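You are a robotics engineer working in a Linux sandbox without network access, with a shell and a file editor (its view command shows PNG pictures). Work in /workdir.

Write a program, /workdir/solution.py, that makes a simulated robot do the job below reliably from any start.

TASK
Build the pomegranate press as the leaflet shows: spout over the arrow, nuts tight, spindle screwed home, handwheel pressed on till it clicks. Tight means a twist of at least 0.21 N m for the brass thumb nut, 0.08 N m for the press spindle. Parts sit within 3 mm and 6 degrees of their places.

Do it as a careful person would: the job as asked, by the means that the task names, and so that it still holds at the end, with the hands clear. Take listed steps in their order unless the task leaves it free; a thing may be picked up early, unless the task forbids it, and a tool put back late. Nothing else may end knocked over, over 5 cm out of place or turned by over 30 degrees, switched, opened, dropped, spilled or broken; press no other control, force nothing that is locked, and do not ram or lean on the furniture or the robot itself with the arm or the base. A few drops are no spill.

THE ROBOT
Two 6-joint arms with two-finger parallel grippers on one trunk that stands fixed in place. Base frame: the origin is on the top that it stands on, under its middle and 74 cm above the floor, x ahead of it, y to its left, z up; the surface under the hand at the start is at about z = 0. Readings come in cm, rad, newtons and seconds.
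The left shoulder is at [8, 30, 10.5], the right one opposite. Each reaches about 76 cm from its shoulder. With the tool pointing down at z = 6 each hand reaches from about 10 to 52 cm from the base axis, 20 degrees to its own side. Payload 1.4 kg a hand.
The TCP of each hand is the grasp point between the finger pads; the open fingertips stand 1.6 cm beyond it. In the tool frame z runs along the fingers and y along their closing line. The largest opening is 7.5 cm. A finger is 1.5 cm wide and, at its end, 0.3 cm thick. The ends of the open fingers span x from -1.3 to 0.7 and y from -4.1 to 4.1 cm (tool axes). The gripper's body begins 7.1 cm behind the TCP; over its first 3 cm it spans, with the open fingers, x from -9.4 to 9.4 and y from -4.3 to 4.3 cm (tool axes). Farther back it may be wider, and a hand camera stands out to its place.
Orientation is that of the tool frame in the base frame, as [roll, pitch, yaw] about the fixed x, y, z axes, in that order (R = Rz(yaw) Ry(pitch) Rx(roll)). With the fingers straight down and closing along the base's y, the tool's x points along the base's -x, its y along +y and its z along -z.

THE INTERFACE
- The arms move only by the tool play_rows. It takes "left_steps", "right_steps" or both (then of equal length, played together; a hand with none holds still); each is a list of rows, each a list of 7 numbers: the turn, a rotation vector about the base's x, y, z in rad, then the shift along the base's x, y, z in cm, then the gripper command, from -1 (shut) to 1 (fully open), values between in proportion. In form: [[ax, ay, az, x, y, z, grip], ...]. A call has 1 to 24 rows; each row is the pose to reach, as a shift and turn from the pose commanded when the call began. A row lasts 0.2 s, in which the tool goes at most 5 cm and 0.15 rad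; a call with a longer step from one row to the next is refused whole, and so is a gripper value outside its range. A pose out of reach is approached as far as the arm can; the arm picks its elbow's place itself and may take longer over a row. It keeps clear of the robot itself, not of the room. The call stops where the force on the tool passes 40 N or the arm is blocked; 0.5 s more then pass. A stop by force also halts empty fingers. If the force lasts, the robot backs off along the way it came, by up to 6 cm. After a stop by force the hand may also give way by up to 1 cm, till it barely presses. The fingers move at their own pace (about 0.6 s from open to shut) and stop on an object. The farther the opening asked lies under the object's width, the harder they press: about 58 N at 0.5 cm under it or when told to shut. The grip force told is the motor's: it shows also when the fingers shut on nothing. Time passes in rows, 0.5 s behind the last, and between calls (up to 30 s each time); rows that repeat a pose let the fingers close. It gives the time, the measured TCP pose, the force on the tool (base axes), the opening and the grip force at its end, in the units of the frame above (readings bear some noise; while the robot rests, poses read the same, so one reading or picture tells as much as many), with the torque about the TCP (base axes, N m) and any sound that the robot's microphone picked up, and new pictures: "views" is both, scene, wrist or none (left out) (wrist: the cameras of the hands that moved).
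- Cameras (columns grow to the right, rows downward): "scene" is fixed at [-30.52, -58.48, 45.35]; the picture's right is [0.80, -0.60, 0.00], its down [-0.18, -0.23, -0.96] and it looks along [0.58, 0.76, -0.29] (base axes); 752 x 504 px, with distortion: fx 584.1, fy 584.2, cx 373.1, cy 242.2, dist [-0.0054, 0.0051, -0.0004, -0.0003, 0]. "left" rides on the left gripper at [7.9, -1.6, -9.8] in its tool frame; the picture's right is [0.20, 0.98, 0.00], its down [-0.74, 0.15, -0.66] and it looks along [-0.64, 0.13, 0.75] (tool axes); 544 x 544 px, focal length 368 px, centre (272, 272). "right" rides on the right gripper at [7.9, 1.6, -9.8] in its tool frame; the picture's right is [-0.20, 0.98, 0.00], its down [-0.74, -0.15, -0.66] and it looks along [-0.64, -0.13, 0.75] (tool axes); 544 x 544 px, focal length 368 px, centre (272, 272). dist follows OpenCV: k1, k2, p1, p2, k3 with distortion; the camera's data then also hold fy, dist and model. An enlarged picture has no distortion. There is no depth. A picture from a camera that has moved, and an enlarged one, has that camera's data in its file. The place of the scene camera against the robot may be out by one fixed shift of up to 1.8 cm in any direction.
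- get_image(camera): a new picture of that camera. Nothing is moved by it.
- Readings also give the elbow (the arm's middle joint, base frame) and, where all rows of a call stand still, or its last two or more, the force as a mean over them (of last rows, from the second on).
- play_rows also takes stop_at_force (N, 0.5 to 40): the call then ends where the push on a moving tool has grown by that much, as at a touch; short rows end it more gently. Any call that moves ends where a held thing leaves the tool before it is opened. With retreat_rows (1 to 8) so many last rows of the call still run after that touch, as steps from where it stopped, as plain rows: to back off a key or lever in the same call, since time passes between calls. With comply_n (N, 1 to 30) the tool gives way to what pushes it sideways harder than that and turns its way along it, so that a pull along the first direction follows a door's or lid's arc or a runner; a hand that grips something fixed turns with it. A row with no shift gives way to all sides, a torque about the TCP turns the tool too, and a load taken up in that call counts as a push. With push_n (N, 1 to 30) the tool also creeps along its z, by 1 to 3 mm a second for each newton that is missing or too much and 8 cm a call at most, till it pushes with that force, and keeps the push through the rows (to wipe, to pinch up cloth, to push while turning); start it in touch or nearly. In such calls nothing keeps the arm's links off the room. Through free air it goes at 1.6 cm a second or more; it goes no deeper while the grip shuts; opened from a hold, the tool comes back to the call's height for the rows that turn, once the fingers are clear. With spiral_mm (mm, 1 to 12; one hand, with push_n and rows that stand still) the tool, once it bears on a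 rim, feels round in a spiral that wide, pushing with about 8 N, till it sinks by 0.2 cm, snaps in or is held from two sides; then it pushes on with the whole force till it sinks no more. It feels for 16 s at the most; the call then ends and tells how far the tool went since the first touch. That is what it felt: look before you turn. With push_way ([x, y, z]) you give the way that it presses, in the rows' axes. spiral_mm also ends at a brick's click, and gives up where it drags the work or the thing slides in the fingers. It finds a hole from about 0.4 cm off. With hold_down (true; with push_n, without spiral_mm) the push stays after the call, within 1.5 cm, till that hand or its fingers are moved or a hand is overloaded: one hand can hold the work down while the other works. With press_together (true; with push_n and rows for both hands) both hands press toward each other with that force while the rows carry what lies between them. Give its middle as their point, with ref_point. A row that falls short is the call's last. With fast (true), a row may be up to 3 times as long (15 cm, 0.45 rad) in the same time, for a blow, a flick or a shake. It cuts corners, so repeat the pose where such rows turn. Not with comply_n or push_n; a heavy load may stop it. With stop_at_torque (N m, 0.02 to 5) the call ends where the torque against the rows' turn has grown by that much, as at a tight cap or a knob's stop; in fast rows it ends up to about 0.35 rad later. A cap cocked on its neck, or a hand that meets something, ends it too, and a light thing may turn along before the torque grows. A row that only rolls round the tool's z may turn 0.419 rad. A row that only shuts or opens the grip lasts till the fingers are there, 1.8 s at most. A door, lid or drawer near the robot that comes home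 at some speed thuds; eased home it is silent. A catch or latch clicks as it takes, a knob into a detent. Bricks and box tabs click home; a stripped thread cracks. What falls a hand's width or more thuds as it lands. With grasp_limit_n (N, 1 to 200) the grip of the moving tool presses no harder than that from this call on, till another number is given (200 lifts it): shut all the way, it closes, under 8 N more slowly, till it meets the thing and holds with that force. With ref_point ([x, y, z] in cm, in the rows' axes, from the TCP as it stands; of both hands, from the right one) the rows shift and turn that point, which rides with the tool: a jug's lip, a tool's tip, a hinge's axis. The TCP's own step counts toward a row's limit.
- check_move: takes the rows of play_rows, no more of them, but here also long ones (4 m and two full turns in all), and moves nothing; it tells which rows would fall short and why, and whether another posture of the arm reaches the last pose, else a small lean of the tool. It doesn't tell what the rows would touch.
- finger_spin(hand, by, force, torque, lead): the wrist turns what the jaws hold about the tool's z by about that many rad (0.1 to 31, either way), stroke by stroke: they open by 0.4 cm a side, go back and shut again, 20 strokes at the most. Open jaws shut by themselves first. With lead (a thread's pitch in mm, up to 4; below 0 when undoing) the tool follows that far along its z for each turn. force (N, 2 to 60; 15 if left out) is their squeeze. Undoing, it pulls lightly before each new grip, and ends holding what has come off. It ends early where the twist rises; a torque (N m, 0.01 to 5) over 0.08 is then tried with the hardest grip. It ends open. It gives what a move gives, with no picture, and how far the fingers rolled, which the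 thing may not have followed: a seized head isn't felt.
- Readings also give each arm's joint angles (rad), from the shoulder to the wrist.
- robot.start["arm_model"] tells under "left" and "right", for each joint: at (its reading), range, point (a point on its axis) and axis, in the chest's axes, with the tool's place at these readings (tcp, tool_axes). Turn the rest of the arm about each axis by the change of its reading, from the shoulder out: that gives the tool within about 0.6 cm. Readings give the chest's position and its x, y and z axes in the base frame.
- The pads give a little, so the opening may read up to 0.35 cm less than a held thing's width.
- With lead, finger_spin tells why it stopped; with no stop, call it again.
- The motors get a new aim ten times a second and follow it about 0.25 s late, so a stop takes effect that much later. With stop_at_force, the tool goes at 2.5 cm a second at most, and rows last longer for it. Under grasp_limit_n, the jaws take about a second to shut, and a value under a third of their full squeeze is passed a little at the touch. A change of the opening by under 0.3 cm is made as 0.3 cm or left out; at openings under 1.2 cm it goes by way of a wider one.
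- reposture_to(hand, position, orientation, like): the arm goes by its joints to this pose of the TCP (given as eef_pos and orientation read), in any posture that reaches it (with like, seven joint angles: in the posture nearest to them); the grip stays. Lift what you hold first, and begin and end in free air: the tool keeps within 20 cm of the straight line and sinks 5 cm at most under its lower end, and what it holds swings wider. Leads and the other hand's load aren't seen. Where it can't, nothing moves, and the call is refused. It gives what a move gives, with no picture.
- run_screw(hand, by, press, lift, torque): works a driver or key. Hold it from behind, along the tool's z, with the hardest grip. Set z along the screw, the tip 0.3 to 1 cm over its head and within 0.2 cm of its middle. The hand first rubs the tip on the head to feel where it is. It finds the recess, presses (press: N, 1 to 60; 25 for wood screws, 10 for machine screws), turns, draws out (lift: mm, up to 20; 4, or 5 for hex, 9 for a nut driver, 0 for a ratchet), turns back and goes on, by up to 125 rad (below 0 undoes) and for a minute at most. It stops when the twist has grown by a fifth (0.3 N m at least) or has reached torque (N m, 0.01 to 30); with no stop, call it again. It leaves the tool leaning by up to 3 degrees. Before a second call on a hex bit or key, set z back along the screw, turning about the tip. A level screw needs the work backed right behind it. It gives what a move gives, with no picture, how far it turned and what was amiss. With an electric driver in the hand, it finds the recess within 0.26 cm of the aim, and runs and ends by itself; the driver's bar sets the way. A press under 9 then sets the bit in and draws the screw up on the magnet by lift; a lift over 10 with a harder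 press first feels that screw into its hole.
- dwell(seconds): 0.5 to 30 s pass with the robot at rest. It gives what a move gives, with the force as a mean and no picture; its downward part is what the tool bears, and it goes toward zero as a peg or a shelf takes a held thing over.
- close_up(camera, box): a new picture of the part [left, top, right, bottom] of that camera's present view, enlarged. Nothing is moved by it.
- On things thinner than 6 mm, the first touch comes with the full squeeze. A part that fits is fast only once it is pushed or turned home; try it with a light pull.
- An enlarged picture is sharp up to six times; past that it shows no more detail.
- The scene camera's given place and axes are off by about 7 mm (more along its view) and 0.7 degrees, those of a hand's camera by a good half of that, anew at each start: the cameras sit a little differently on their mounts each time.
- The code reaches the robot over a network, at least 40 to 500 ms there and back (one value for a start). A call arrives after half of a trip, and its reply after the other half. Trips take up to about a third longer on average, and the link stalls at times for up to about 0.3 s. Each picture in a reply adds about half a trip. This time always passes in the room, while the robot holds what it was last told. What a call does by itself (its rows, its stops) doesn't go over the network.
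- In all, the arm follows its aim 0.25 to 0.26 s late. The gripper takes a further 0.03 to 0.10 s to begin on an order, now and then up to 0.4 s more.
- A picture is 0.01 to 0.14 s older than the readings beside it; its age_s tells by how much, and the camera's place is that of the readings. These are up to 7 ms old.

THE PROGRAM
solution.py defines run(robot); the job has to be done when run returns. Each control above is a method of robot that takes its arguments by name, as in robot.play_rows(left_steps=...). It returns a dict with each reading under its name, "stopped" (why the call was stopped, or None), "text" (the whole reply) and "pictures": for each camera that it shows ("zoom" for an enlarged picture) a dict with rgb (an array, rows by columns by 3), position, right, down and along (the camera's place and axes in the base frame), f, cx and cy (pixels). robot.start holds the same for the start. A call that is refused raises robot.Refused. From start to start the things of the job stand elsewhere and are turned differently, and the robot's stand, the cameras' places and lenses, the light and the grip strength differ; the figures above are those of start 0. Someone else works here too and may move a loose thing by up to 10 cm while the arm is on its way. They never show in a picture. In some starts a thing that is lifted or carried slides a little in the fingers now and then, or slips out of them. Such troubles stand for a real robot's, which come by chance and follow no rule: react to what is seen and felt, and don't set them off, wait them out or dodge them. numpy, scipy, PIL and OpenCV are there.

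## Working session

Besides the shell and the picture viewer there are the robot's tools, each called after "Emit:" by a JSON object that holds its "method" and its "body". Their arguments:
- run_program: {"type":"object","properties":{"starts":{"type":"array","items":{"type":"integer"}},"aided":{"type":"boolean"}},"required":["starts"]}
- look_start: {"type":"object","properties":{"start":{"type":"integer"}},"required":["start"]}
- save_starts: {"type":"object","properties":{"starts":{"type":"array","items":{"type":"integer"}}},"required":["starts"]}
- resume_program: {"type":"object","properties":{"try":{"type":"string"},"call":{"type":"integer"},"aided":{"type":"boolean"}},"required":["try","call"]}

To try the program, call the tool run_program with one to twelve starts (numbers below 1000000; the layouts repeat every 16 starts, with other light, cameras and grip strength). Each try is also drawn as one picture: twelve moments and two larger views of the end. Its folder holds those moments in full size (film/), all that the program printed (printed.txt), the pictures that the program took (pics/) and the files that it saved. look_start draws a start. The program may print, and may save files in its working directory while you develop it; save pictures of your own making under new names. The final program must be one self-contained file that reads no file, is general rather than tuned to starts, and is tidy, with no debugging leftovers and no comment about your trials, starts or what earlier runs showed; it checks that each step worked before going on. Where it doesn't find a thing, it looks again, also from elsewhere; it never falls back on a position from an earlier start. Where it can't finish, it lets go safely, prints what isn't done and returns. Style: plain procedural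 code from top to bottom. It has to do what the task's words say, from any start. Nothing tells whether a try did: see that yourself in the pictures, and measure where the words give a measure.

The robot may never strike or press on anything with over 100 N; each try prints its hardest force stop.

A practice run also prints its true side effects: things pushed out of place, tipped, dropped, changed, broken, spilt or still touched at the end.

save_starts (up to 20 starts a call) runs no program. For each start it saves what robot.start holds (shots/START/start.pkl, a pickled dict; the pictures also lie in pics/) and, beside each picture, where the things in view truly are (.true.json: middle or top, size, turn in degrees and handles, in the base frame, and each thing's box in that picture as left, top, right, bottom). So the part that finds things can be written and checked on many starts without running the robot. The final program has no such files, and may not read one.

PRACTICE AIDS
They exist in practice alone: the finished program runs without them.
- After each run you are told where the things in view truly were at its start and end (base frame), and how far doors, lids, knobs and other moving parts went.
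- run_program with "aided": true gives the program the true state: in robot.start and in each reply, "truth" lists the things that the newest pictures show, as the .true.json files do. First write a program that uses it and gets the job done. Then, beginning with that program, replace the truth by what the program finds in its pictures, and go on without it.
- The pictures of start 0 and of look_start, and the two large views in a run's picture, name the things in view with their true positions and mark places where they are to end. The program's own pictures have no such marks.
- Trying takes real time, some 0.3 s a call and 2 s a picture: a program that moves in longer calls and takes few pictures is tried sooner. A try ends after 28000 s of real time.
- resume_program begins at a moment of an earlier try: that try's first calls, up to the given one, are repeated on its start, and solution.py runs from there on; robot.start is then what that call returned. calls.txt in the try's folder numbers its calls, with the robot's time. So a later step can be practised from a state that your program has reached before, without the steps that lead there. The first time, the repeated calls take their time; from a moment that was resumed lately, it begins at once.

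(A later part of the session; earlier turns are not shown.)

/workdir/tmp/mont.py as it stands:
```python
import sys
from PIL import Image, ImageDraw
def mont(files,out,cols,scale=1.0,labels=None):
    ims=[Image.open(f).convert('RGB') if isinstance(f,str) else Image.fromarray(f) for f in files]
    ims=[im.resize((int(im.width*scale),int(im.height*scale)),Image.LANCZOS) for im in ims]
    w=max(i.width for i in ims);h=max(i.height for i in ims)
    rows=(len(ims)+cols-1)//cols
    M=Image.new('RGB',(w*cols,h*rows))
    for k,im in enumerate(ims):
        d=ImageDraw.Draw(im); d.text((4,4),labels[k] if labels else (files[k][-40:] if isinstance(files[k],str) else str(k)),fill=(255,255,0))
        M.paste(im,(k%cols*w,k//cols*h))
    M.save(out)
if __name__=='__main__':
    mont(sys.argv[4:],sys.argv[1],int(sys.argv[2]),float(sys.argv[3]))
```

Emit:
{"method": "run_program", "body": {"starts": [48,49,50,51,52,53,54,55,57,58,59,61], "aided": true}}

```text
start 48: the program ran to its end; ended at 2494 s after 1246 calls; force stops 0; side effects: none; picture: runs/024_start48/film.png
truly, at the start (base frame, cm): juice pan middle [11.7, 54.2, 1.1], turned -34.0 degrees; basket floor middle [43.6, 48.6, 0.9], turned -101.0 degrees; oak stave middle [23.0, 10.9, 4.3], turned -101.0 degrees; oak stave middle [22.2, 6.4, 4.3], turned -101.0 degrees; oak stave middle [21.3, 2.0, 4.3], turned -101.0 degrees; oak stave middle [20.4, -2.4, 4.3], turned -101.0 degrees; oak stave middle [27.7, 9.9, 4.3], turned -101.0 degrees; oak stave middle [26.9, 5.5, 4.3], turned -101.0 degrees; oak stave middle [26.0, 1.1, 4.3], turned -101.0 degrees; oak stave middle [25.1, -3.3, 4.3], turned -101.0 degrees; basket hoop middle [39.8, 9.2, 0.9], turned -86.0 degrees; pressing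 plunger middle [38.9, 62.1, 4.2], turned -79.0 degrees; crossbar middle [42.6, 28.2, 0.8], turned -90.0 degrees; washer middle [41.1, -3.0, 2.7], turned -90.0 degrees; washer middle [41.1, -7.0, 2.7], turned -90.0 degrees; brass thumb nut middle [14.5, 3.8, 1.0], turned -57.0 degrees
truly, at the end (base frame, cm): juice pan middle [28.9, 28.0, 5.1], turned -93.0 degrees; basket floor middle [30.2, 28.0, 5.3], turned -89.0 degrees; oak stave middle [33.2, 31.2, 8.6], turned -43.0 degrees; oak stave middle [25.8, 27.9, 8.5], turned -88.0 degrees; oak stave middle [27.2, 24.8, 8.5], turned -44.0 degrees; oak stave middle [30.1, 32.4, 8.6], turned 2.0 degrees; basket hoop middle [30.2, 28.0, 11.8], turned -55.0 degrees; pressing plunger middle [30.2, 28.0, 10.4], turned -121.0 degrees; crossbar middle [30.1, 28.0, 16.8], turned 90.0 degrees; washer middle [30.0, 37.2, 17.7], turned -54.0 degrees; washer middle [30.0, 18.8, 17.7], turned -96.0 degrees; brass thumb nut middle [30.0, 37.2, 18.9], turned -10.0 degrees; brass thumb nut middle [30.0, 18.8, 18.9], turned 167.0 degrees; press spindle middle [30.1, 28.0, 18.2], turned 125.0 degrees; handwheel middle [30.1, 28.0, 22.0], turned 73.0 degrees; press frame middle [30.0, 28.0, 9.8], turned -90.0 degrees
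The press is built.
troubles []
calls 1246 cpu 187

start 49: the program ran to its end; ended at 2400 s after 1079 calls; force stops 0; side effects: none; picture: runs/024_start49/film.png
truly, at the start (base frame, cm): juice pan middle [12.2, 46.5, 1.1], turned -4.0 degrees; basket floor middle [44.6, 48.5, 0.9], turned -86.0 degrees; oak stave middle [15.7, 9.0, 4.3], turned -96.0 degrees; oak stave middle [15.3, 4.5, 4.3], turned -96.0 degrees; oak stave middle [14.8, 0.1, 4.3], turned -96.0 degrees; oak stave middle [14.3, -4.4, 4.3], turned -96.0 degrees; oak stave middle [20.5, 8.5, 4.3], turned -96.0 degrees; oak stave middle [20.0, 4.0, 4.3], turned -96.0 degrees; oak stave middle [19.6, -0.4, 4.3], turned -96.0 degrees; oak stave middle [19.1, -4.9, 4.3], turned -96.0 degrees; basket hoop middle [44.2, 8.1, 0.9], turned -98.0 degrees; pressing plunger middle [32.2, 58.3, 4.2], turned -77.0 degrees; crossbar middle [44.2, 29.5, 0.8], turned -99.0 degrees; washer middle [37.1, -2.9, 2.7], turned -96.0 degrees; washer middle [36.7, -6.9, 2.7], turned -96.0 degrees; brass thumb nut middle [25.5, -13.0, 1.0], turned -172.0 degrees
truly, at the end (base frame, cm): juice pan middle [28.8, 27.9, 5.1], turned -89.0 degrees; basket floor middle [29.9, 27.9, 5.3], turned 177.0 degrees; oak stave middle [34.3, 27.6, 8.6], turned -93.0 degrees; oak stave middle [32.9, 24.6, 8.6], turned 42.0 degrees; oak stave middle [27.0, 31.1, 8.5], turned 43.0 degrees; oak stave middle [29.7, 23.5, 8.6], turned -2.0 degrees; oak stave middle [25.5, 28.1, 8.5], turned -93.0 degrees; oak stave middle [33.2, 30.8, 8.6], turned -48.0 degrees; oak stave middle [30.2, 32.2, 8.5], turned -3.0 degrees; oak stave middle [26.7, 24.9, 8.6], turned -48.0 degrees; basket hoop middle [29.9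, 27.8, 11.8], turned 106.0 degrees; pressing plunger middle [29.9, 27.9, 10.4], turned -124.0 degrees; crossbar middle [30.1, 28.1, 16.8], turned -90.0 degrees; washer middle [30.0, 37.1, 17.7], turned -55.0 degrees; washer middle [29.9, 18.8, 17.7], turned -92.0 degrees; brass thumb nut middle [30.0, 37.2, 18.9], turned -62.0 degrees
The press is built.
troubles []
calls 1079 cpu 224

start 50: the program ran to its end; ended at 2237 s after 1194 calls; force stops 0; side effects: none; picture: runs/024_start50/film.png
truly, at the start (base frame, cm): juice pan middle [26.1, 33.3, 1.1], turned -59.0 degrees; basket floor middle [44.3, 29.0, 0.9], turned -93.0 degrees; oak stave middle [16.1, -12.5, 4.3], turned -86.0 degrees; oak stave middle [16.5, -17.0, 4.3], turned -86.0 degrees; oak stave middle [16.8, -21.5, 4.3], turned -86.0 degrees; oak stave middle [20.9, -12.2, 4.3], turned -86.0 degrees; oak stave middle [21.3, -16.6, 4.3], turned -86.0 degrees; oak stave middle [21.6, -21.1, 4.3], turned -86.0 degrees; basket hoop middle [38.3, -12.9, 0.9], turned -93.0 degrees; pressing plunger middle [43.8, 42.3, 4.2], turned -161.0 degrees; crossbar middle [46.6, 10.3, 0.8], turned 93.0 degrees; washer middle [44.0, -24.1, 2.7], turned -83.0 degrees; washer middle [44.5, -28.1, 2.7], turned -83.0 degrees; brass thumb nut middle [47.7, -17.4, 1.0], turned -179.0 degrees; brass thumb nut middle [43.6, -1.6, 1.0], turned 67.0 degrees; press spindle middle [21.8, -32.2, 1.2], turned 121.0 degrees
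truly, at the end (base frame, cm): juice pan middle [28.8, 8.1, 5.1], turned -90.0 degrees; basket floor middle [30.0, 8.1, 5.3], turned 179.0 degrees; oak stave middle [34.4, 8.1, 8.6], turned -90.0 degrees; oak stave middle [25.6, 8.2, 8.5], turned -91.0 degrees; oak stave middle [33.1, 5.0, 8.6], turned -136.0 degrees; oak stave middle [30.0, 12.5, 8.5], turned -1.0 degrees; oak stave middle [30.0, 3.7, 8.6], turned 179.0 degrees; oak stave middle [26.8, 5.0, 8.6], turned 134.0 degrees; basket hoop middle [30.0, 8.1, 11.8], turned -65.0 degrees; pressing plunger middle [29.8, 8.2, 10.4], turned 137.0 degrees; crossbar middle [30.0, 8.0, 16.8], turned 90.0 degrees; washer middle [30.0, 17.2, 17.7], turned 8.0 degrees; washer middle [30.1, -1.3, 17.7], turned -23.0 degrees; brass thumb nut middle [30.0, -1.2, 18.9], turned -17.0 degrees; brass thumb nut middle [30.0, 17.2, 18.9], turned 85.0 degrees; press spindle middle [30.0, 8.0, 18.2], turned -145.0 degrees
The press is built.
troubles []
calls 1194 cpu 162

start 51: the program ran to its end; ended at 2002 s after 1053 calls; force stops 0; side effects: pr wheel is still touched; picture: runs/024_start51/film.png
truly, at the start (base frame, cm): juice pan middle [27.6, 52.3, 1.1], turned -110.0 degrees; basket floor middle [45.0, 48.5, 0.9], turned -90.0 degrees; oak stave middle [17.4, 12.1, 4.3], turned -110.0 degrees; oak stave middle [15.8, 7.9, 4.3], turned -110.0 degrees; oak stave middle [14.3, 3.6, 4.3], turned -110.0 degrees; oak stave middle [12.7, -0.6, 4.3], turned -110.0 degrees; oak stave middle [21.9, 10.4, 4.3], turned -110.0 degrees; oak stave middle [20.3, 6.2, 4.3], turned -110.0 degrees; oak stave middle [18.8, 2.0, 4.3], turned -110.0 degrees; oak stave middle [17.3, -2.2, 4.3], turned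 -110.0 degrees; basket hoop middle [33.8, 8.0, 0.9], turned -83.0 degrees; pressing plunger middle [45.9, 61.8, 4.2], turned -114.0 degrees; crossbar middle [46.8, 28.4, 0.8], turned -95.0 degrees; washer middle [41.1, -3.0, 2.7], turned -90.0 degrees; washer middle [41.1, -7.0, 2.7], turned -90.0 degrees; brass thumb nut middle [30.8, -12.5, 1.0], turned -115.0 degrees
truly, at the end (base frame, cm): juice pan middle [28.8, 28.0, 5.1], turned -94.0 degrees; basket floor middle [30.1, 28.0, 5.3], turned 179.0 degrees; oak stave middle [25.7, 28.0, 8.5], turned -91.0 degrees; oak stave middle [27.0, 31.2, 8.5], turned 44.0 degrees; oak stave middle [30.2, 32.4, 8.5], turned -1.0 degrees; oak stave middle [26.9, 24.9, 8.6], turned -46.0 degrees; basket hoop middle [30.1, 28.0, 11.8], turned -53.0 degrees; pressing plunger middle [30.1, 28.0, 10.4], turned -159.0 degrees; crossbar middle [30.1, 28.1, 16.8], turned 90.0 degrees; brass thumb nut middle [30.0, 37.2, 18.9], turned -95.0 degrees; brass thumb nut middle [30.0, 18.8, 18.9], turned 52.0 degrees; press spindle middle [30.1, 28.1, 18.1], turned 124.0 degrees; handwheel middle [59.4, 58.4, 18.8], turned 30.0 degrees; carbon brush middle [28.7, -37.9, 2.0], turned -90.0 degrees; leaflet middle [61.9, 28.0, 13.3], turned -90.0 degrees; carbon brush middle [28.7, -33.1, 2.0], turned -90.0 degrees
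Stopped, as there is no room to put the wheel down. Not done: 1 x wheel.
The left hand is not clear yet: there is no room to put the wheel down
The left hand is not clear yet: there is no room to put the wheel down
The left hand is not clear yet: there is no room to put the wheel down
troubles ['551: the nut is not where it was', '1047: the wheel sits badly in the hand  ', '1048: there is no room to put the wheel down  ', '1049: there is no room to put the wheel down  ', '1050: there is no room to put the wheel down  ']
calls 1053 cpu 156

start 52: the program ran to its end; ended at 2300 s after 1200 calls; force stops 0; side effects: none; picture: runs/024_start52/film.png
truly, at the start (base frame, cm): juice pan middle [21.3, 49.5, 1.1], turned -80.0 degrees; basket floor middle [43.8, 47.6, 0.9], turned -102.0 degrees; oak stave middle [20.6, 8.5, 4.3], turned -111.0 degrees; oak stave middle [19.0, 4.3, 4.3], turned -111.0 degrees; oak stave middle [17.4, 0.1, 4.3], turned -111.0 degrees; oak stave middle [15.7, -4.1, 4.3], turned -111.0 degrees; oak stave middle [25.1, 6.8, 4.3], turned -111.0 degrees; oak stave middle [23.5, 2.6, 4.3], turned -111.0 degrees; oak stave middle [21.8, -1.6, 4.3], turned -111.0 degrees; oak stave middle [20.2, -5.8, 4.3], turned -111.0 degrees; basket hoop middle [39.3, 9.6, 0.9], turned -90.0 degrees; pressing plunger middle [39.1, 61.3, 4.2], turned -105.0 degrees; crossbar middle [42.3, 27.8, 0.8], turned -85.0 degrees; washer middle [38.5, -3.0, 2.7], turned -79.0 degrees; washer middle [39.3, -6.9, 2.7], turned -79.0 degrees; brass thumb nut middle [59.1, 1.3, 1.0], turned -140.0 degrees
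truly, at the end (base frame, cm): juice pan middle [28.8, 28.1, 5.1], turned -87.0 degrees; basket floor middle [30.0, 28.2, 5.3], turned -180.0 degrees; oak stave middle [25.6, 28.2, 8.5], turned -89.0 degrees; oak stave middle [33.1, 31.4, 8.6], turned -44.0 degrees; oak stave middle [33.2, 25.1, 8.6], turned 45.0 degrees; oak stave middle [30.0, 23.8, 8.6], turned 0.0 degrees; oak stave middle [26.9, 25.1, 8.6], turned -45.0 degrees; oak stave middle [26.9, 31.3, 8.5], turned 45.0 degrees; oak stave middle [30.0, 32.6, 8.5], turned 1.0 degrees; basket hoop middle [30.0, 28.1, 11.8], turned -103.0 degrees; pressing plunger middle [30.0, 28.3, 10.4], turned -151.0 degrees; crossbar middle [30.1, 28.1, 16.8], turned 90.0 degrees; washer middle [30.1, 37.2, 17.7], turned -15.0 degrees; washer middle [30.1, 18.8, 17.7], turned -79.0 degrees; brass thumb nut middle [30.0, 18.8, 18.9], turned -89.0 degrees; brass thumb nut middle [30.0, 37.2, 18.9], turned -168.0 degrees
The press is built.
troubles []
calls 1200 cpu 194

start 53: the program ran to its end; ended at 764 s after 388 calls; force stops 0; side effects: none; picture: runs/024_start53/film.png
truly, at the start (base frame, cm): juice pan middle [27.1, 48.7, 1.1], turned -90.0 degrees; basket floor middle [43.5, 48.0, 0.9], turned -87.0 degrees; oak stave middle [14.2, 11.6, 4.3], turned -81.0 degrees; oak stave middle [14.9, 7.1, 4.3], turned -81.0 degrees; oak stave middle [15.6, 2.7, 4.3], turned -81.0 degrees; oak stave middle [16.4, -1.8, 4.3], turned -81.0 degrees; oak stave middle [18.9, 12.3, 4.3], turned -81.0 degrees; oak stave middle [19.6, 7.9, 4.3], turned -81.0 degrees; oak stave middle [20.4, 3.5, 4.3], turned -81.0 degrees; oak stave middle [21.1, -1.0, 4.3], turned -81.0 degrees; basket hoop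 middle [41.6, 6.4, 0.9], turned -88.0 degrees; pressing plunger middle [41.5, 62.2, 4.2], turned 0.0 degrees; crossbar middle [42.0, 26.9, 0.8], turned -83.0 degrees; washer middle [48.0, -4.3, 2.7], turned -82.0 degrees; washer middle [48.5, -8.3, 2.7], turned -82.0 degrees; brass thumb nut middle [45.9, 22.6, 1.0], turned 169.0 degrees
truly, at the end (base frame, cm): juice pan middle [28.8, 28.0, 5.1], turned -87.0 degrees; basket floor middle [30.1, 28.1, 5.3], turned -135.0 degrees; oak stave middle [30.2, 23.7, 8.6], turned 0.0 degrees; oak stave middle [33.3, 25.0, 8.6], turned 46.0 degrees; oak stave middle [33.2, 31.2, 8.6], turned -44.0 degrees; oak stave middle [27.0, 31.2, 8.6], turned 46.0 degrees; oak stave middle [18.9, 12.4, 4.3], turned -81.0 degrees; oak stave middle [34.5, 28.2, 8.6], turned -90.0 degrees; oak stave middle [25.7, 28.1, 8.6], turned -90.0 degrees; oak stave middle [27.0, 25.0, 8.6], turned -44.0 degrees; basket hoop middle [41.6, 6.4, 0.9], turned -88.0 degrees; pressing plunger middle [41.5, 62.2, 4.2], turned 0.0 degrees; crossbar middle [42.0, 26.9, 0.8], turned -83.0 degrees; washer middle [48.0, -4.3, 2.7], turned -82.0 degrees; washer middle [48.5, -8.3, 2.7], turned -82.0 degrees; brass thumb nut middle [45.9, 22.6, 1.0], turned 169.0 degrees
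Stopped, as the hand cannot get at the stave. Not done: 1 x stave, 1 x hoop, 1 x plunger, 1 x bar, 2 x washer, 2 x nut, 1 x spindle, 1 x wheel.
troubles ['333: the stave is not where it was', '376: the stave is not where it was', '387: the hand cannot get at the stave', '387: the hand cannot get at the stave', '387: the hand cannot get at the stave']
calls 388 cpu 186

start 54: the program ran to its end; ended at 2389 s after 1146 calls; force stops 0; side effects: none; picture: runs/024_start54/film.png
truly, at the start (base frame, cm): juice pan middle [19.8, 50.5, 1.1], turned -84.0 degrees; basket floor middle [43.1, 48.8, 0.9], turned -72.0 degrees; oak stave middle [14.9, 11.3, 4.3], turned -82.0 degrees; oak stave middle [15.6, 6.9, 4.3], turned -82.0 degrees; oak stave middle [16.2, 2.4, 4.3], turned -82.0 degrees; oak stave middle [16.9, -2.0, 4.3], turned -82.0 degrees; oak stave middle [19.7, 12.0, 4.3], turned -82.0 degrees; oak stave middle [20.3, 7.6, 4.3], turned -82.0 degrees; oak stave middle [21.0, 3.1, 4.3], turned -82.0 degrees; oak stave middle [21.6, -1.4, 4.3], turned -82.0 degrees; basket hoop middle [43.0, 7.9, 0.9], turned -82.0 degrees; pressing plunger middle [34.7, 62.2, 4.2], turned -82.0 degrees; crossbar middle [43.3, 28.1, 0.8], turned -80.0 degrees; washer middle [40.5, -5.2, 2.7], turned -89.0 degrees; washer middle [40.5, -9.2, 2.7], turned -89.0 degrees; brass thumb nut middle [41.6, 5.6, 1.0], turned 89.0 degrees
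truly, at the end (base frame, cm): juice pan middle [28.9, 28.0, 5.1], turned -92.0 degrees; basket floor middle [30.1, 28.0, 5.3], turned -138.0 degrees; oak stave middle [33.0, 24.8, 8.6], turned 42.0 degrees; oak stave middle [27.2, 31.3, 8.5], turned 43.0 degrees; oak stave middle [26.8, 25.1, 8.5], turned -48.0 degrees; oak stave middle [30.4, 32.4, 8.6], turned -3.0 degrees; oak stave middle [34.5, 27.8, 8.6], turned -93.0 degrees; oak stave middle [25.7, 28.2, 8.5], turned -93.0 degrees; oak stave middle [33.4, 31.0, 8.6], turned -48.0 degrees; oak stave middle [29.9, 23.6, 8.6], turned -3.0 degrees; basket hoop middle [30.1, 28.0, 11.8], turned 3.0 degrees; pressing plunger middle [30.1, 28.2, 10.4], turned -131.0 degrees; crossbar middle [30.0, 28.1, 16.8], turned 90.0 degrees; washer middle [30.0, 37.1, 17.7], turned -68.0 degrees; washer middle [29.9, 18.8, 17.7], turned -97.0 degrees; brass thumb nut middle [30.0, 18.8, 18.9], turned 75.0 degrees
The press is built.
troubles ['719: the nut is not where it was']
calls 1146 cpu 192

start 55: the program ran to its end; ended at 2263 s after 1093 calls; force stops 0; side effects: none; picture: runs/024_start55/film.png
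truly, at the start (base frame, cm): juice pan middle [14.0, 50.9, 1.1], turned 61.0 degrees; basket floor middle [41.0, 50.1, 0.9], turned 90.0 degrees; oak stave middle [23.5, 12.0, 4.3], turned -91.0 degrees; oak stave middle [23.4, 7.5, 4.3], turned -91.0 degrees; oak stave middle [23.3, 3.0, 4.3], turned -91.0 degrees; oak stave middle [23.2, -1.5, 4.3], turned -91.0 degrees; oak stave middle [28.3, 11.9, 4.3], turned -91.0 degrees; oak stave middle [28.2, 7.4, 4.3], turned -91.0 degrees; oak stave middle [28.1, 2.9, 4.3], turned -91.0 degrees; oak stave middle [28.0, -1.6, 4.3], turned -91.0 degrees; basket hoop middle [38.6, 8.2, 0.9], turned -96.0 degrees; pressing plunger middle [38.5, 62.4, 4.2], turned -79.0 degrees; crossbar middle [44.3, 29.5, 0.8], turned 82.0 degrees; washer middle [45.5, -6.5, 2.7], turned -96.0 degrees; washer middle [45.1, -10.5, 2.7], turned -96.0 degrees; brass thumb nut middle [17.6, -5.4, 1.0], turned -141.0 degrees
truly, at the end (base frame, cm): juice pan middle [28.8, 28.0, 5.1], turned -88.0 degrees; basket hoop middle [30.1, 28.1, 11.8], turned 70.0 degrees; crossbar middle [30.1, 27.9, 16.8], turned 90.0 degrees; brass thumb nut middle [30.0, 18.8, 18.9], turned 23.0 degrees; press spindle middle [17.8, -12.8, 1.2], turned 102.0 degrees; handwheel middle [54.8, 57.3, 1.2], turned -138.0 degrees; carbon brush middle [28.7, -37.9, 2.0], turned -90.0 degrees; carbon brush middle [28.7, -33.1, 2.0], turned -90.0 degrees; rubber mount middle [22.5, -37.6, 0.7], turned -90.0 degrees; brush stand middle [28.7, -35.5, 1.0], turned -90.0 degrees; press frame middle [30.0, 28.0, 9.8], turned -90.0 degrees; rubber mount middle [22.5, -32.4, 0.7], turned -90.0 degrees; capacitor middle [28.7, -26.5, 1.6], turned -90.0 degrees; rubber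 mount middle [22.5, -27.2, 0.7], turned -90.0 degrees; blender chassis middle [29.0, -52.0, 6.5], turned -90.0 degrees; circuit board middle [44.3, -42.0, 3.0], turned -90.0 degrees
Stopped, as the fingers have not got the spindle. Not done: 1 x spindle, 1 x wheel.
troubles ['91: the arm was stopped on its way', '95: the floor has slipped out of the fingers', '604: the arm was stopped on its way', '607: the nut has slipped out of the fingers', '654: the nut is not where it was', '1029: the spindle is not where it was  ', '1056: the fingers have not got the spindle  ', '1074: the fingers have not got the spindle  ']
calls 1093 cpu 331

start 57: the program ran to its end; ended at 1076 s after 657 calls; force stops 0; side effects: none; picture: runs/024_start57/film.png
truly, at the start (base frame, cm): juice pan middle [23.0, 33.1, 1.1], turned -96.0 degrees; basket floor middle [42.6, 29.3, 0.9], turned -103.0 degrees; oak stave middle [19.1, -10.4, 4.3], turned -89.0 degrees; oak stave middle [19.1, -14.9, 4.3], turned -89.0 degrees; oak stave middle [19.2, -19.4, 4.3], turned -89.0 degrees; oak stave middle [19.2, -23.9, 4.3], turned -89.0 degrees; oak stave middle [23.9, -10.3, 4.3], turned -89.0 degrees; oak stave middle [23.9, -14.8, 4.3], turned -89.0 degrees; oak stave middle [24.0, -19.3, 4.3], turned -89.0 degrees; oak stave middle [24.0, -23.8, 4.3], turned -89.0 degrees; basket hoop middle [38.1, -12.6, 0.9], turned -5.0 degrees; pressing plunger middle [37.4, 43.2, 4.2], turned -89.0 degrees; crossbar middle [44.2, 9.0, 0.8], turned -100.0 degrees; washer middle [42.2, -23.1, 2.7], turned -94.0 degrees; washer middle [41.9, -27.1, 2.7], turned -94.0 degrees; brass thumb nut middle [39.8, 4.6, 1.3], turned -91.0 degrees
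truly, at the end (base frame, cm): juice pan middle [28.8, 7.9, 5.1], turned -85.0 degrees; basket floor middle [30.1, 7.9, 5.3], turned -137.0 degrees; oak stave middle [33.2, 4.7, 8.6], turned -137.0 degrees; oak stave middle [27.1, 11.2, 8.5], turned -137.0 degrees; oak stave middle [26.9, 4.9, 8.5], turned 133.0 degrees; oak stave middle [34.6, 7.8, 8.6], turned -92.0 degrees; oak stave middle [25.7, 8.1, 8.5], turned -92.0 degrees; oak stave middle [33.3, 10.9, 8.6], turned -47.0 degrees; basket hoop middle [30.1, 7.9, 11.8], turned -67.0 degrees; pressing plunger middle [30.0, 8.0, 10.4], turned -166.0 degrees; crossbar middle [30.0, 8.0, 16.8], turned -90.0 degrees; washer middle [42.2, -23.1, 2.7], turned -94.0 degrees; washer middle [30.0, 20.5, 0.2], turned -48.0 degrees; brass thumb nut middle [39.8, 4.6, 1.3], turned -91.0 degrees; brass thumb nut middle [43.2, -5.2, 1.0], turned 38.0 degrees; press spindle middle [48.4, -10.8, 1.2], turned -116.0 degrees
Stopped, as the hand cannot get at the washer. Not done: 2 x washer, 2 x nut, 1 x spindle, 1 x wheel.
troubles ['655: the washer does not sit in its place', '655: the hand cannot get at the washer', '655: the hand cannot get at the washer', '655: the hand cannot get at the washer']
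calls 657 cpu 127

start 58: the program ran to its end; ended at 1354 s after 701 calls; force stops 0; side effects: pr nut1 is still touched; picture: runs/024_start58/film.png
truly, at the start (base frame, cm): juice pan middle [24.1, 29.4, 1.1], turned -4.0 degrees; basket floor middle [43.0, 28.2, 0.9], turned -101.0 degrees; oak stave middle [21.7, -8.8, 4.3], turned -89.0 degrees; oak stave middle [21.8, -13.3, 4.3], turned -89.0 degrees; oak stave middle [21.8, -17.8, 4.3], turned -89.0 degrees; oak stave middle [21.9, -22.3, 4.3], turned -89.0 degrees; oak stave middle [26.5, -8.8, 4.3], turned -89.0 degrees; oak stave middle [26.6, -13.3, 4.3], turned -89.0 degrees; oak stave middle [26.6, -17.8, 4.3], turned -89.0 degrees; oak stave middle [26.7, -22.3, 4.3], turned -89.0 degrees; basket hoop middle [43.8, -12.3, 0.9], turned 175.0 degrees; pressing plunger middle [41.8, 46.0, 4.2], turned -131.0 degrees; crossbar middle [44.0, 8.8, 0.8], turned -76.0 degrees; washer middle [44.3, -25.4, 2.7], turned -72.0 degrees; washer middle [45.6, -29.2, 2.7], turned -72.0 degrees; brass thumb nut middle [12.9, -14.4, 1.0], turned -107.0 degrees
truly, at the end (base frame, cm): juice pan middle [28.7, 7.9, 5.1], turned -84.0 degrees; basket floor middle [29.9, 7.9, 5.3], turned -175.0 degrees; oak stave middle [33.3, 5.1, 8.6], turned -130.0 degrees; oak stave middle [25.5, 7.5, 8.5], turned -85.0 degrees; oak stave middle [34.3, 8.3, 8.6], turned -85.0 degrees; oak stave middle [29.5, 12.3, 8.6], turned 6.0 degrees; oak stave middle [26.5, 10.7, 8.5], turned -130.0 degrees; oak stave middle [27.1, 4.5, 8.5], turned -40.0 degrees; basket hoop middle [29.9, 7.9, 11.8], turned -151.0 degrees; pressing plunger middle [29.9, 8.0, 10.4], turned 172.0 degrees; crossbar middle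 [29.9, 7.9, 16.8], turned -90.0 degrees; washer middle [30.0, 17.2, 17.8], turned 15.0 degrees; brass thumb nut middle [29.4, 17.5, 22.2], turned -52.0 degrees; brass thumb nut middle [15.7, -23.0, 1.0], turned 57.0 degrees; press spindle middle [25.5, -30.8, 1.2], turned 50.0 degrees; handwheel middle [60.7, 37.1, 1.2], turned -61.0 degrees
Stopped, as a straight move is out of reach. Not done: 2 x nut, 1 x spindle, 1 x wheel.
The right hand is not clear yet: a straight move is out of reach
The right hand is not clear yet: a straight move is out of reach
The right hand is not clear yet: a straight move is out of reach
troubles ['548: the arm was stopped on its way', '552: the bar has slipped out of the fingers', '701: a straight move is out of reach', '701: a straight move is out of reach', '701: a straight move is out of reach', '701: a straight move is out of reach']
calls 701 cpu 207

start 59: the program ran to its end; ended at 2049 s after 1152 calls; force stops 0; side effects: none; picture: runs/024_start59/film.png
truly, at the start (base frame, cm): juice pan middle [16.6, 48.3, 1.1], turned -87.0 degrees; basket floor middle [45.0, 49.9, 0.9], turned -87.0 degrees; oak stave middle [21.0, 7.6, 4.3], turned -79.0 degrees; oak stave middle [21.8, 3.1, 4.3], turned -79.0 degrees; oak stave middle [22.6, -1.3, 4.3], turned -79.0 degrees; oak stave middle [23.4, -5.7, 4.3], turned -79.0 degrees; oak stave middle [26.5, 4.0, 4.3], turned -79.0 degrees; oak stave middle [27.3, -0.4, 4.3], turned -79.0 degrees; oak stave middle [28.1, -4.8, 4.3], turned -79.0 degrees; basket hoop middle [37.4, 9.0, 0.9], turned -90.0 degrees; pressing plunger middle [40.6, 62.4, 4.2], turned -83.0 degrees; crossbar middle [45.0, 29.0, 0.8], turned -79.0 degrees; brass thumb nut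 middle [48.4, 9.4, 1.0], turned -95.0 degrees; brass thumb nut middle [12.6, 9.9, 1.0], turned 81.0 degrees; press spindle middle [55.4, 4.0, 1.2], turned -114.0 degrees; handwheel middle [59.1, 57.4, 1.2], turned -157.0 degrees
truly, at the end (base frame, cm): juice pan middle [28.8, 28.0, 5.1], turned -90.0 degrees; basket floor middle [30.1, 28.1, 5.3], turned 178.0 degrees; oak stave middle [33.0, 24.8, 8.6], turned 43.0 degrees; oak stave middle [27.1, 31.3, 8.5], turned 43.0 degrees; oak stave middle [33.3, 31.1, 8.6], turned -47.0 degrees; oak stave middle [29.9, 23.7, 8.6], turned -2.0 degrees; oak stave middle [34.4, 27.9, 8.6], turned -92.0 degrees; oak stave middle [25.7, 28.2, 8.5], turned -92.0 degrees; oak stave middle [30.2, 32.5, 8.5], turned -2.0 degrees; oak stave middle [26.9, 25.1, 8.6], turned -47.0 degrees; basket hoop middle [30.0, 28.1, 11.8], turned -65.0 degrees; pressing plunger middle [30.1, 28.1, 10.4], turned -131.0 degrees; crossbar middle [30.0, 28.1, 16.8], turned 90.0 degrees; washer middle [30.0, 37.3, 17.7], turned -53.0 degrees; washer middle [29.9, 18.8, 17.7], turned -96.0 degrees; brass thumb nut middle [30.0, 18.8, 18.9], turned -105.0 degrees
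The press is built.
troubles []
calls 1152 cpu 186

start 61: the program ran to its end; ended at 522 s after 333 calls; force stops 0; side effects: none; picture: runs/024_start61/film.png
truly, at the start (base frame, cm): juice pan middle [13.2, 51.6, 1.1], turned -133.0 degrees; basket floor middle [41.3, 48.0, 0.9], turned -103.0 degrees; oak stave middle [13.5, 23.2, 4.3], turned -95.0 degrees; oak stave middle [13.1, 18.8, 4.3], turned -95.0 degrees; oak stave middle [12.6, 14.3, 4.3], turned -95.0 degrees; oak stave middle [12.2, 9.8, 4.3], turned -95.0 degrees; oak stave middle [18.3, 22.8, 4.3], turned -95.0 degrees; oak stave middle [17.8, 18.3, 4.3], turned -95.0 degrees; oak stave middle [17.4, 13.8, 4.3], turned -95.0 degrees; oak stave middle [17.0, 9.4, 4.3], turned -95.0 degrees; basket hoop middle [43.0, 8.2, 0.9], turned -93.0 degrees; pressing plunger middle [43.3, 62.6, 4.2], turned -92.0 degrees; crossbar middle [41.6, 28.3, 0.8], turned -86.0 degrees; washer middle [35.6, -5.5, 2.7], turned -96.0 degrees; washer middle [35.2, -9.5, 2.7], turned -96.0 degrees; brass thumb nut middle [42.8, -4.3, 2.8], turned -18.0 degrees
truly, at the end (base frame, cm): juice pan middle [28.9, 28.0, 5.1], turned -95.0 degrees; basket floor middle [30.1, 27.9, 5.3], turned 139.0 degrees; oak stave middle [13.4, 23.3, 4.3], turned -96.0 degrees; oak stave middle [13.0, 18.8, 4.3], turned -96.0 degrees; oak stave middle [30.4, 23.4, 8.6], turned 4.0 degrees; oak stave middle [26.7, 30.7, 8.6], turned 49.0 degrees; oak stave middle [34.4, 28.2, 8.6], turned -86.0 degrees; oak stave middle [27.2, 24.5, 8.6], turned -41.0 degrees; oak stave middle [25.7, 27.5, 8.6], turned -86.0 degrees; oak stave middle [33.4, 25.0, 8.6], turned 50.0 degrees; basket hoop middle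 [43.0, 8.2, 0.9], turned -93.0 degrees; pressing plunger middle [43.3, 62.6, 4.2], turned -92.0 degrees; crossbar middle [41.6, 28.3, 0.8], turned -86.0 degrees; washer middle [35.6, -5.5, 2.7], turned -96.0 degrees; washer middle [35.2, -9.5, 2.7], turned -96.0 degrees; brass thumb nut middle [42.8, -4.3, 2.8], turned -18.0 degrees
Stopped, as the arm was stopped on its way. Not done: 2 x stave, 1 x hoop, 1 x plunger, 1 x bar, 2 x washer, 2 x nut, 1 x spindle, 1 x wheel.
troubles ['309: the arm was stopped on its way', '316: the arm was stopped on its way', '323: the arm was stopped on its way', '330: the arm was stopped on its way']
calls 333 cpu 102
```

```bash
cd /workdir; for s in 48 49 50 51 52 53 54 55 57 58 59 61; do echo -n "$s: "; grep -E "RESULT (pan|floor)" runs/024_start$s/notes.txt | cut -d' ' -f3- | sed 's/ t0 T.*//' | tr '\n' '|'; echo; done; echo; grep -vE "settle" runs/024_start58/notes.txt | awk '/DUMP.*survey/{f=1} f{print} /DUMP.*floor/{exit}' | cut -c1-200 | grep -E "pan|line|sink|feel|hand" | sed 's/: fits.* \(!*pan:[^ ]*\).*/: \1/' | head -40
```

```text
48: pan [ 0.03 -0.12 -0.4 ] [-0.01 -0.03  0.03] T[28.8, 28.0, 5.1] y-93.0 t0 |floor [-0.1  -0.02 -0.01] [-0.03 -0.01  0.06] T[30.0, 28.0, 5.3] y-91.0|
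49: pan [-0.09 -0.27  0.17] [0.01 0.06 0.02] T[28.8, 27.9, 5.1] y-89.0 t0 |floor [0.25 0.31 0.04] [-0.05 -0.07  0.06] T[30.0, 27.9, 5.3] y178.0|
50: pan [-0.07 -0.22  0.13] [-0.08 -0.01  0.03] T[28.8, 8.1, 5.1] y-90.0 t0 |floor [ 0.05 -0.25  0.06] [ 0.   -0.1   0.05] T[30.1, 8.1, 5.3] y-180.0|
51: pan [-0.32 -0.09 -0.44] [ 0.08 -0.03  0.03] T[28.8, 28.0, 5.1] y-93.0 t0 |floor [ 0.37 -0.06  0.35] [-0.09  0.09  0.06] T[30.0, 28.1, 5.3] y180.0|
52: pan [ 0.35  0.06 -0.25] [-0.04 -0.04 -0.01] T[28.7, 28.0, 5.1] y-87.0 t0 |floor [-0.03  0.09  0.5 ] [-0.04  0.12  0.07] T[30.0, 28.2, 5.3] y-180.0|
53: pan [ 0.4   0.21 -0.33] [-0.09  0.01 -0.02] T[28.8, 28.0, 5.1] y-87.0 t0 |floor [-0.07  0.07  0.08] [-0.   -0.06  0.07] T[29.9, 28.1, 5.3] y-136.0|
54: pan [-0.2   0.19 -0.57] [-0.03  0.14 -0.02] T[28.9, 28.0, 5.1] y-92.0 t0 |floor [ 0.14 -0.09 -0.04] [-0.06  0.    0.06] T[30.1, 28.1, 5.3] y-138.0|
55: pan [-0.4  -0.54 -1.  ] [-0.01  0.05 -0.05] T[28.8, 28.0, 5.1] y-88.0 t0 |floor [ 0.09  0.1  -0.05] [-0.04 -0.06  0.07] T[30.0, 28.1, 5.3] y138.0|
57: pan [ 0.33  0.06 -0.13] [-0.03  0.03  0.02] T[28.8, 7.9, 5.1] y-85.0 t0 |floor [0.03 0.22 0.11] [0.09 0.04 0.07] T[30.1, 8.0, 5.3] y-137.0|
58: pan [ 0.39 -0.12  0.98] [-0.01 -0.05  0.07] T[28.7, 7.9, 5.1] y-84.0 t0 |floor [ 0.01 -0.26 -0.43] [0.06 0.08 0.05] T[29.8, 8.0, 5.3] y-175.0|
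59: pan [-0.21  0.27 -0.38] [-0.02 -0.01 -0.05] T[28.8, 28.0, 5.1] y-90.0 t0 |floor [ 0.21 -0.08  0.17] [-0.01  0.06  0.06] T[30.1, 28.0, 5.3] y178.0|
61: pan [-0.04  0.05  0.23] [ 0.02  0.05 -0.01] T[28.9, 28.0, 5.1] y-95.0 t0 |floor [-0.03  0.07  1.63] [-0.1  -0.03  0.04] T[30.0, 28.0, 5.3] y138.0|

72: plan pan 0 1.27 0.45 grasp [ 0.   -0.    1.31 -6.67  1.61  2.1 ] False
76: pan:0.92/149/0.5
78: pan:0.91/173/2.8
81: pan:0.84/159/2.0
84: pan:0.88/153/2.0
84: in hand [ 0.   -0.01 -0.   -0.49  0.01  0.02] 0.31
88: pan:0.85/154/2.3
91: pan:0.85/153/1.5
91: line up [-0.13  0.14 -0.64] [ 0.18 -0.18  0.01] T[28.7, 7.8, 13.0] y-85.0 t1
93: pan:0.88/152/1.2
93: line up [ 0.05  0.13 -0.47] [ 0.06 -0.16 -0.03] T[28.7, 7.9, 13.0] y-85.0 t1
98: pan:0.81/152/1.2
98: line up [0.35 0.03 0.1 ] [-0.11  0.1  -0.1 ] T[28.9, 8.0, 6.1] y-84.0 t0
103: pan:0.81/152/1.0
103: line up [ 0.21 -0.09 -0.22] [ 0.02 -0.07 -0.01] T[28.7, 7.9, 6.2] y-84.0 t1
104: sink 0.10 [ 0.24 -0.17  0.16] [0.   0.08 0.02] T[28.7, 7.9, 5.2] y-84.0 t1 F[0.4, 0.8, 0.9] M[0.14, -0.06, -0.01] w0.31
105: sink 0.30 [ 0.19 -0.15 -0.13] [ 0.07 -0.04 -0.  ] T[28.7, 7.9, 5.2] y-84.0 t1 F[-3.3, 2.3, 0.3] M[0.08, -0.12, 0.04] w0.31
106: sink 0 [ 0.08 -0.11  0.16] [0.   0.08 0.03] T[28.7, 7.9, 5.2] y-84.0 t1 F[-6.8, 1.9, -3.9] M[0.19, -0.08, 0.02] w0.31
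109: pan:0.75/176/0.7
109: RESULT pan [ 0.39 -0.12  0.98] [-0.01 -0.05  0.07] T[28.7, 7.9, 5.1] y-84.0 t0 
109: DUMP state0109.pkl pan
122: in hand [-0.01  0.    0.    0.    0.01 -0.05] 2.28
125: pan:0.77/166/2.2
127: pan:0.84/151/0.9
127: line up [-0.28  0.13 -0.07] [-0.04  0.08 -0.02] T[29.9, 8.0, 9.8] y-175.0 t1
132: pan:0.71/147/0.8
132: line up [-0.14 -0.21 -0.33] [0.03 0.1  0.09] T[29.8, 8.0, 7.5] y-175.0 t0
136: pan:0.69/148/1.3
136: line up [-0.14 -0.04 -0.35] [-0.11  0.02 -0.  ] T[29.9, 7.9, 7.4] y-175.0 t0
138: pan:0.74/149/0.7
138: line up [-0.11 -0.14 -0.31] [-0.07  0.01 -0.02] T[29.9, 7.9, 7.4] y-175.0 t0
139: sink 0.10 [ 0.13 -0.31 -0.05] [ 0.12  0.11 -0.12] T[29.8, 8.1, 6.3] y-175.0 t0 F[-1.0, 0.6, 1.3] M[0.06, 0.1, -0.02] w2.28
140: sink 0.30 [-0.03 -0.12 -0.08] [0.03 0.07 0.01] T[29.8, 8.0, 5.3] y-175.0 t0 F[0.8, -2.7, 4.2] M[0.23, 0.12, -0.05] w2.28
141: sink 0 [-0.03 -0.13  0.03] [0.06 0.04 0.02] T[29.8, 8.1, 5.3] y-175.0 t0 F[-2.4, 1.5, -1.4] M[0.03, -0.02, -0.04] w2.28
144: pan:0.77/257/2.8
```

```bash
cd /workdir && python tmp/mont.py tmp/m.png 3 0.55 runs/024_start58/v00{76,84,98}.jpg runs/024_start58/v0109.jpg runs/024_start58/v0144.jpg $(ls runs/024_start61/v0*.jpg | awk -v c=$(grep "RESULT pan" runs/024_start61/notes.txt | cut -d: -f1) '{n=substr($0,length($0)-7,4)+0; if(n==c) print}'); grep -E "spout|detect pan" runs/024_start58/notes.txt runs/024_start61/notes.txt runs/024_start57/notes.txt | cut -c1-120;  for s in 48 51 52 57 58 61; do grep THINGS runs/024_start$s/notes.txt | grep -o "pan [^;]*"; done
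```

```text
runs/024_start58/notes.txt:23: spout 0.92 0.50
runs/024_start58/notes.txt:23: detect pan 0.79 [25.22 30.03  0.17]
runs/024_start58/notes.txt:25: spout 1.03 0.28
runs/024_start58/notes.txt:25: detect pan 0.94 [25.12 29.98  0.28]
runs/024_start61/notes.txt:35: spout 1.00 0.30
runs/024_start61/notes.txt:35: detect pan 0.92 [12.77 50.85  0.41]
runs/024_start61/notes.txt:37: spout 0.99 0.24
runs/024_start61/notes.txt:37: detect pan 0.88 [12.83 50.91  0.41]
runs/024_start57/notes.txt:29: spout 0.50 0.50
runs/024_start57/notes.txt:40: spout 1.05 0.32
runs/024_start57/notes.txt:40: detect pan 0.84 [24.   32.73  0.09]
runs/024_start57/notes.txt:42: spout 1.04 0.27
runs/024_start57/notes.txt:42: detect pan 0.87 [24.06 32.77  0.08]
pan 10.8 54.7 1.2 a-33
pan 26.6 52.5 1.1 a-109
pan 22.9 48.9 1.1 a-82
pan 23.0 32.9 0.9 a-96
pan 25.1 28.9 1.1 a-5
pan 11.6 51.7 1.3 a-131
```

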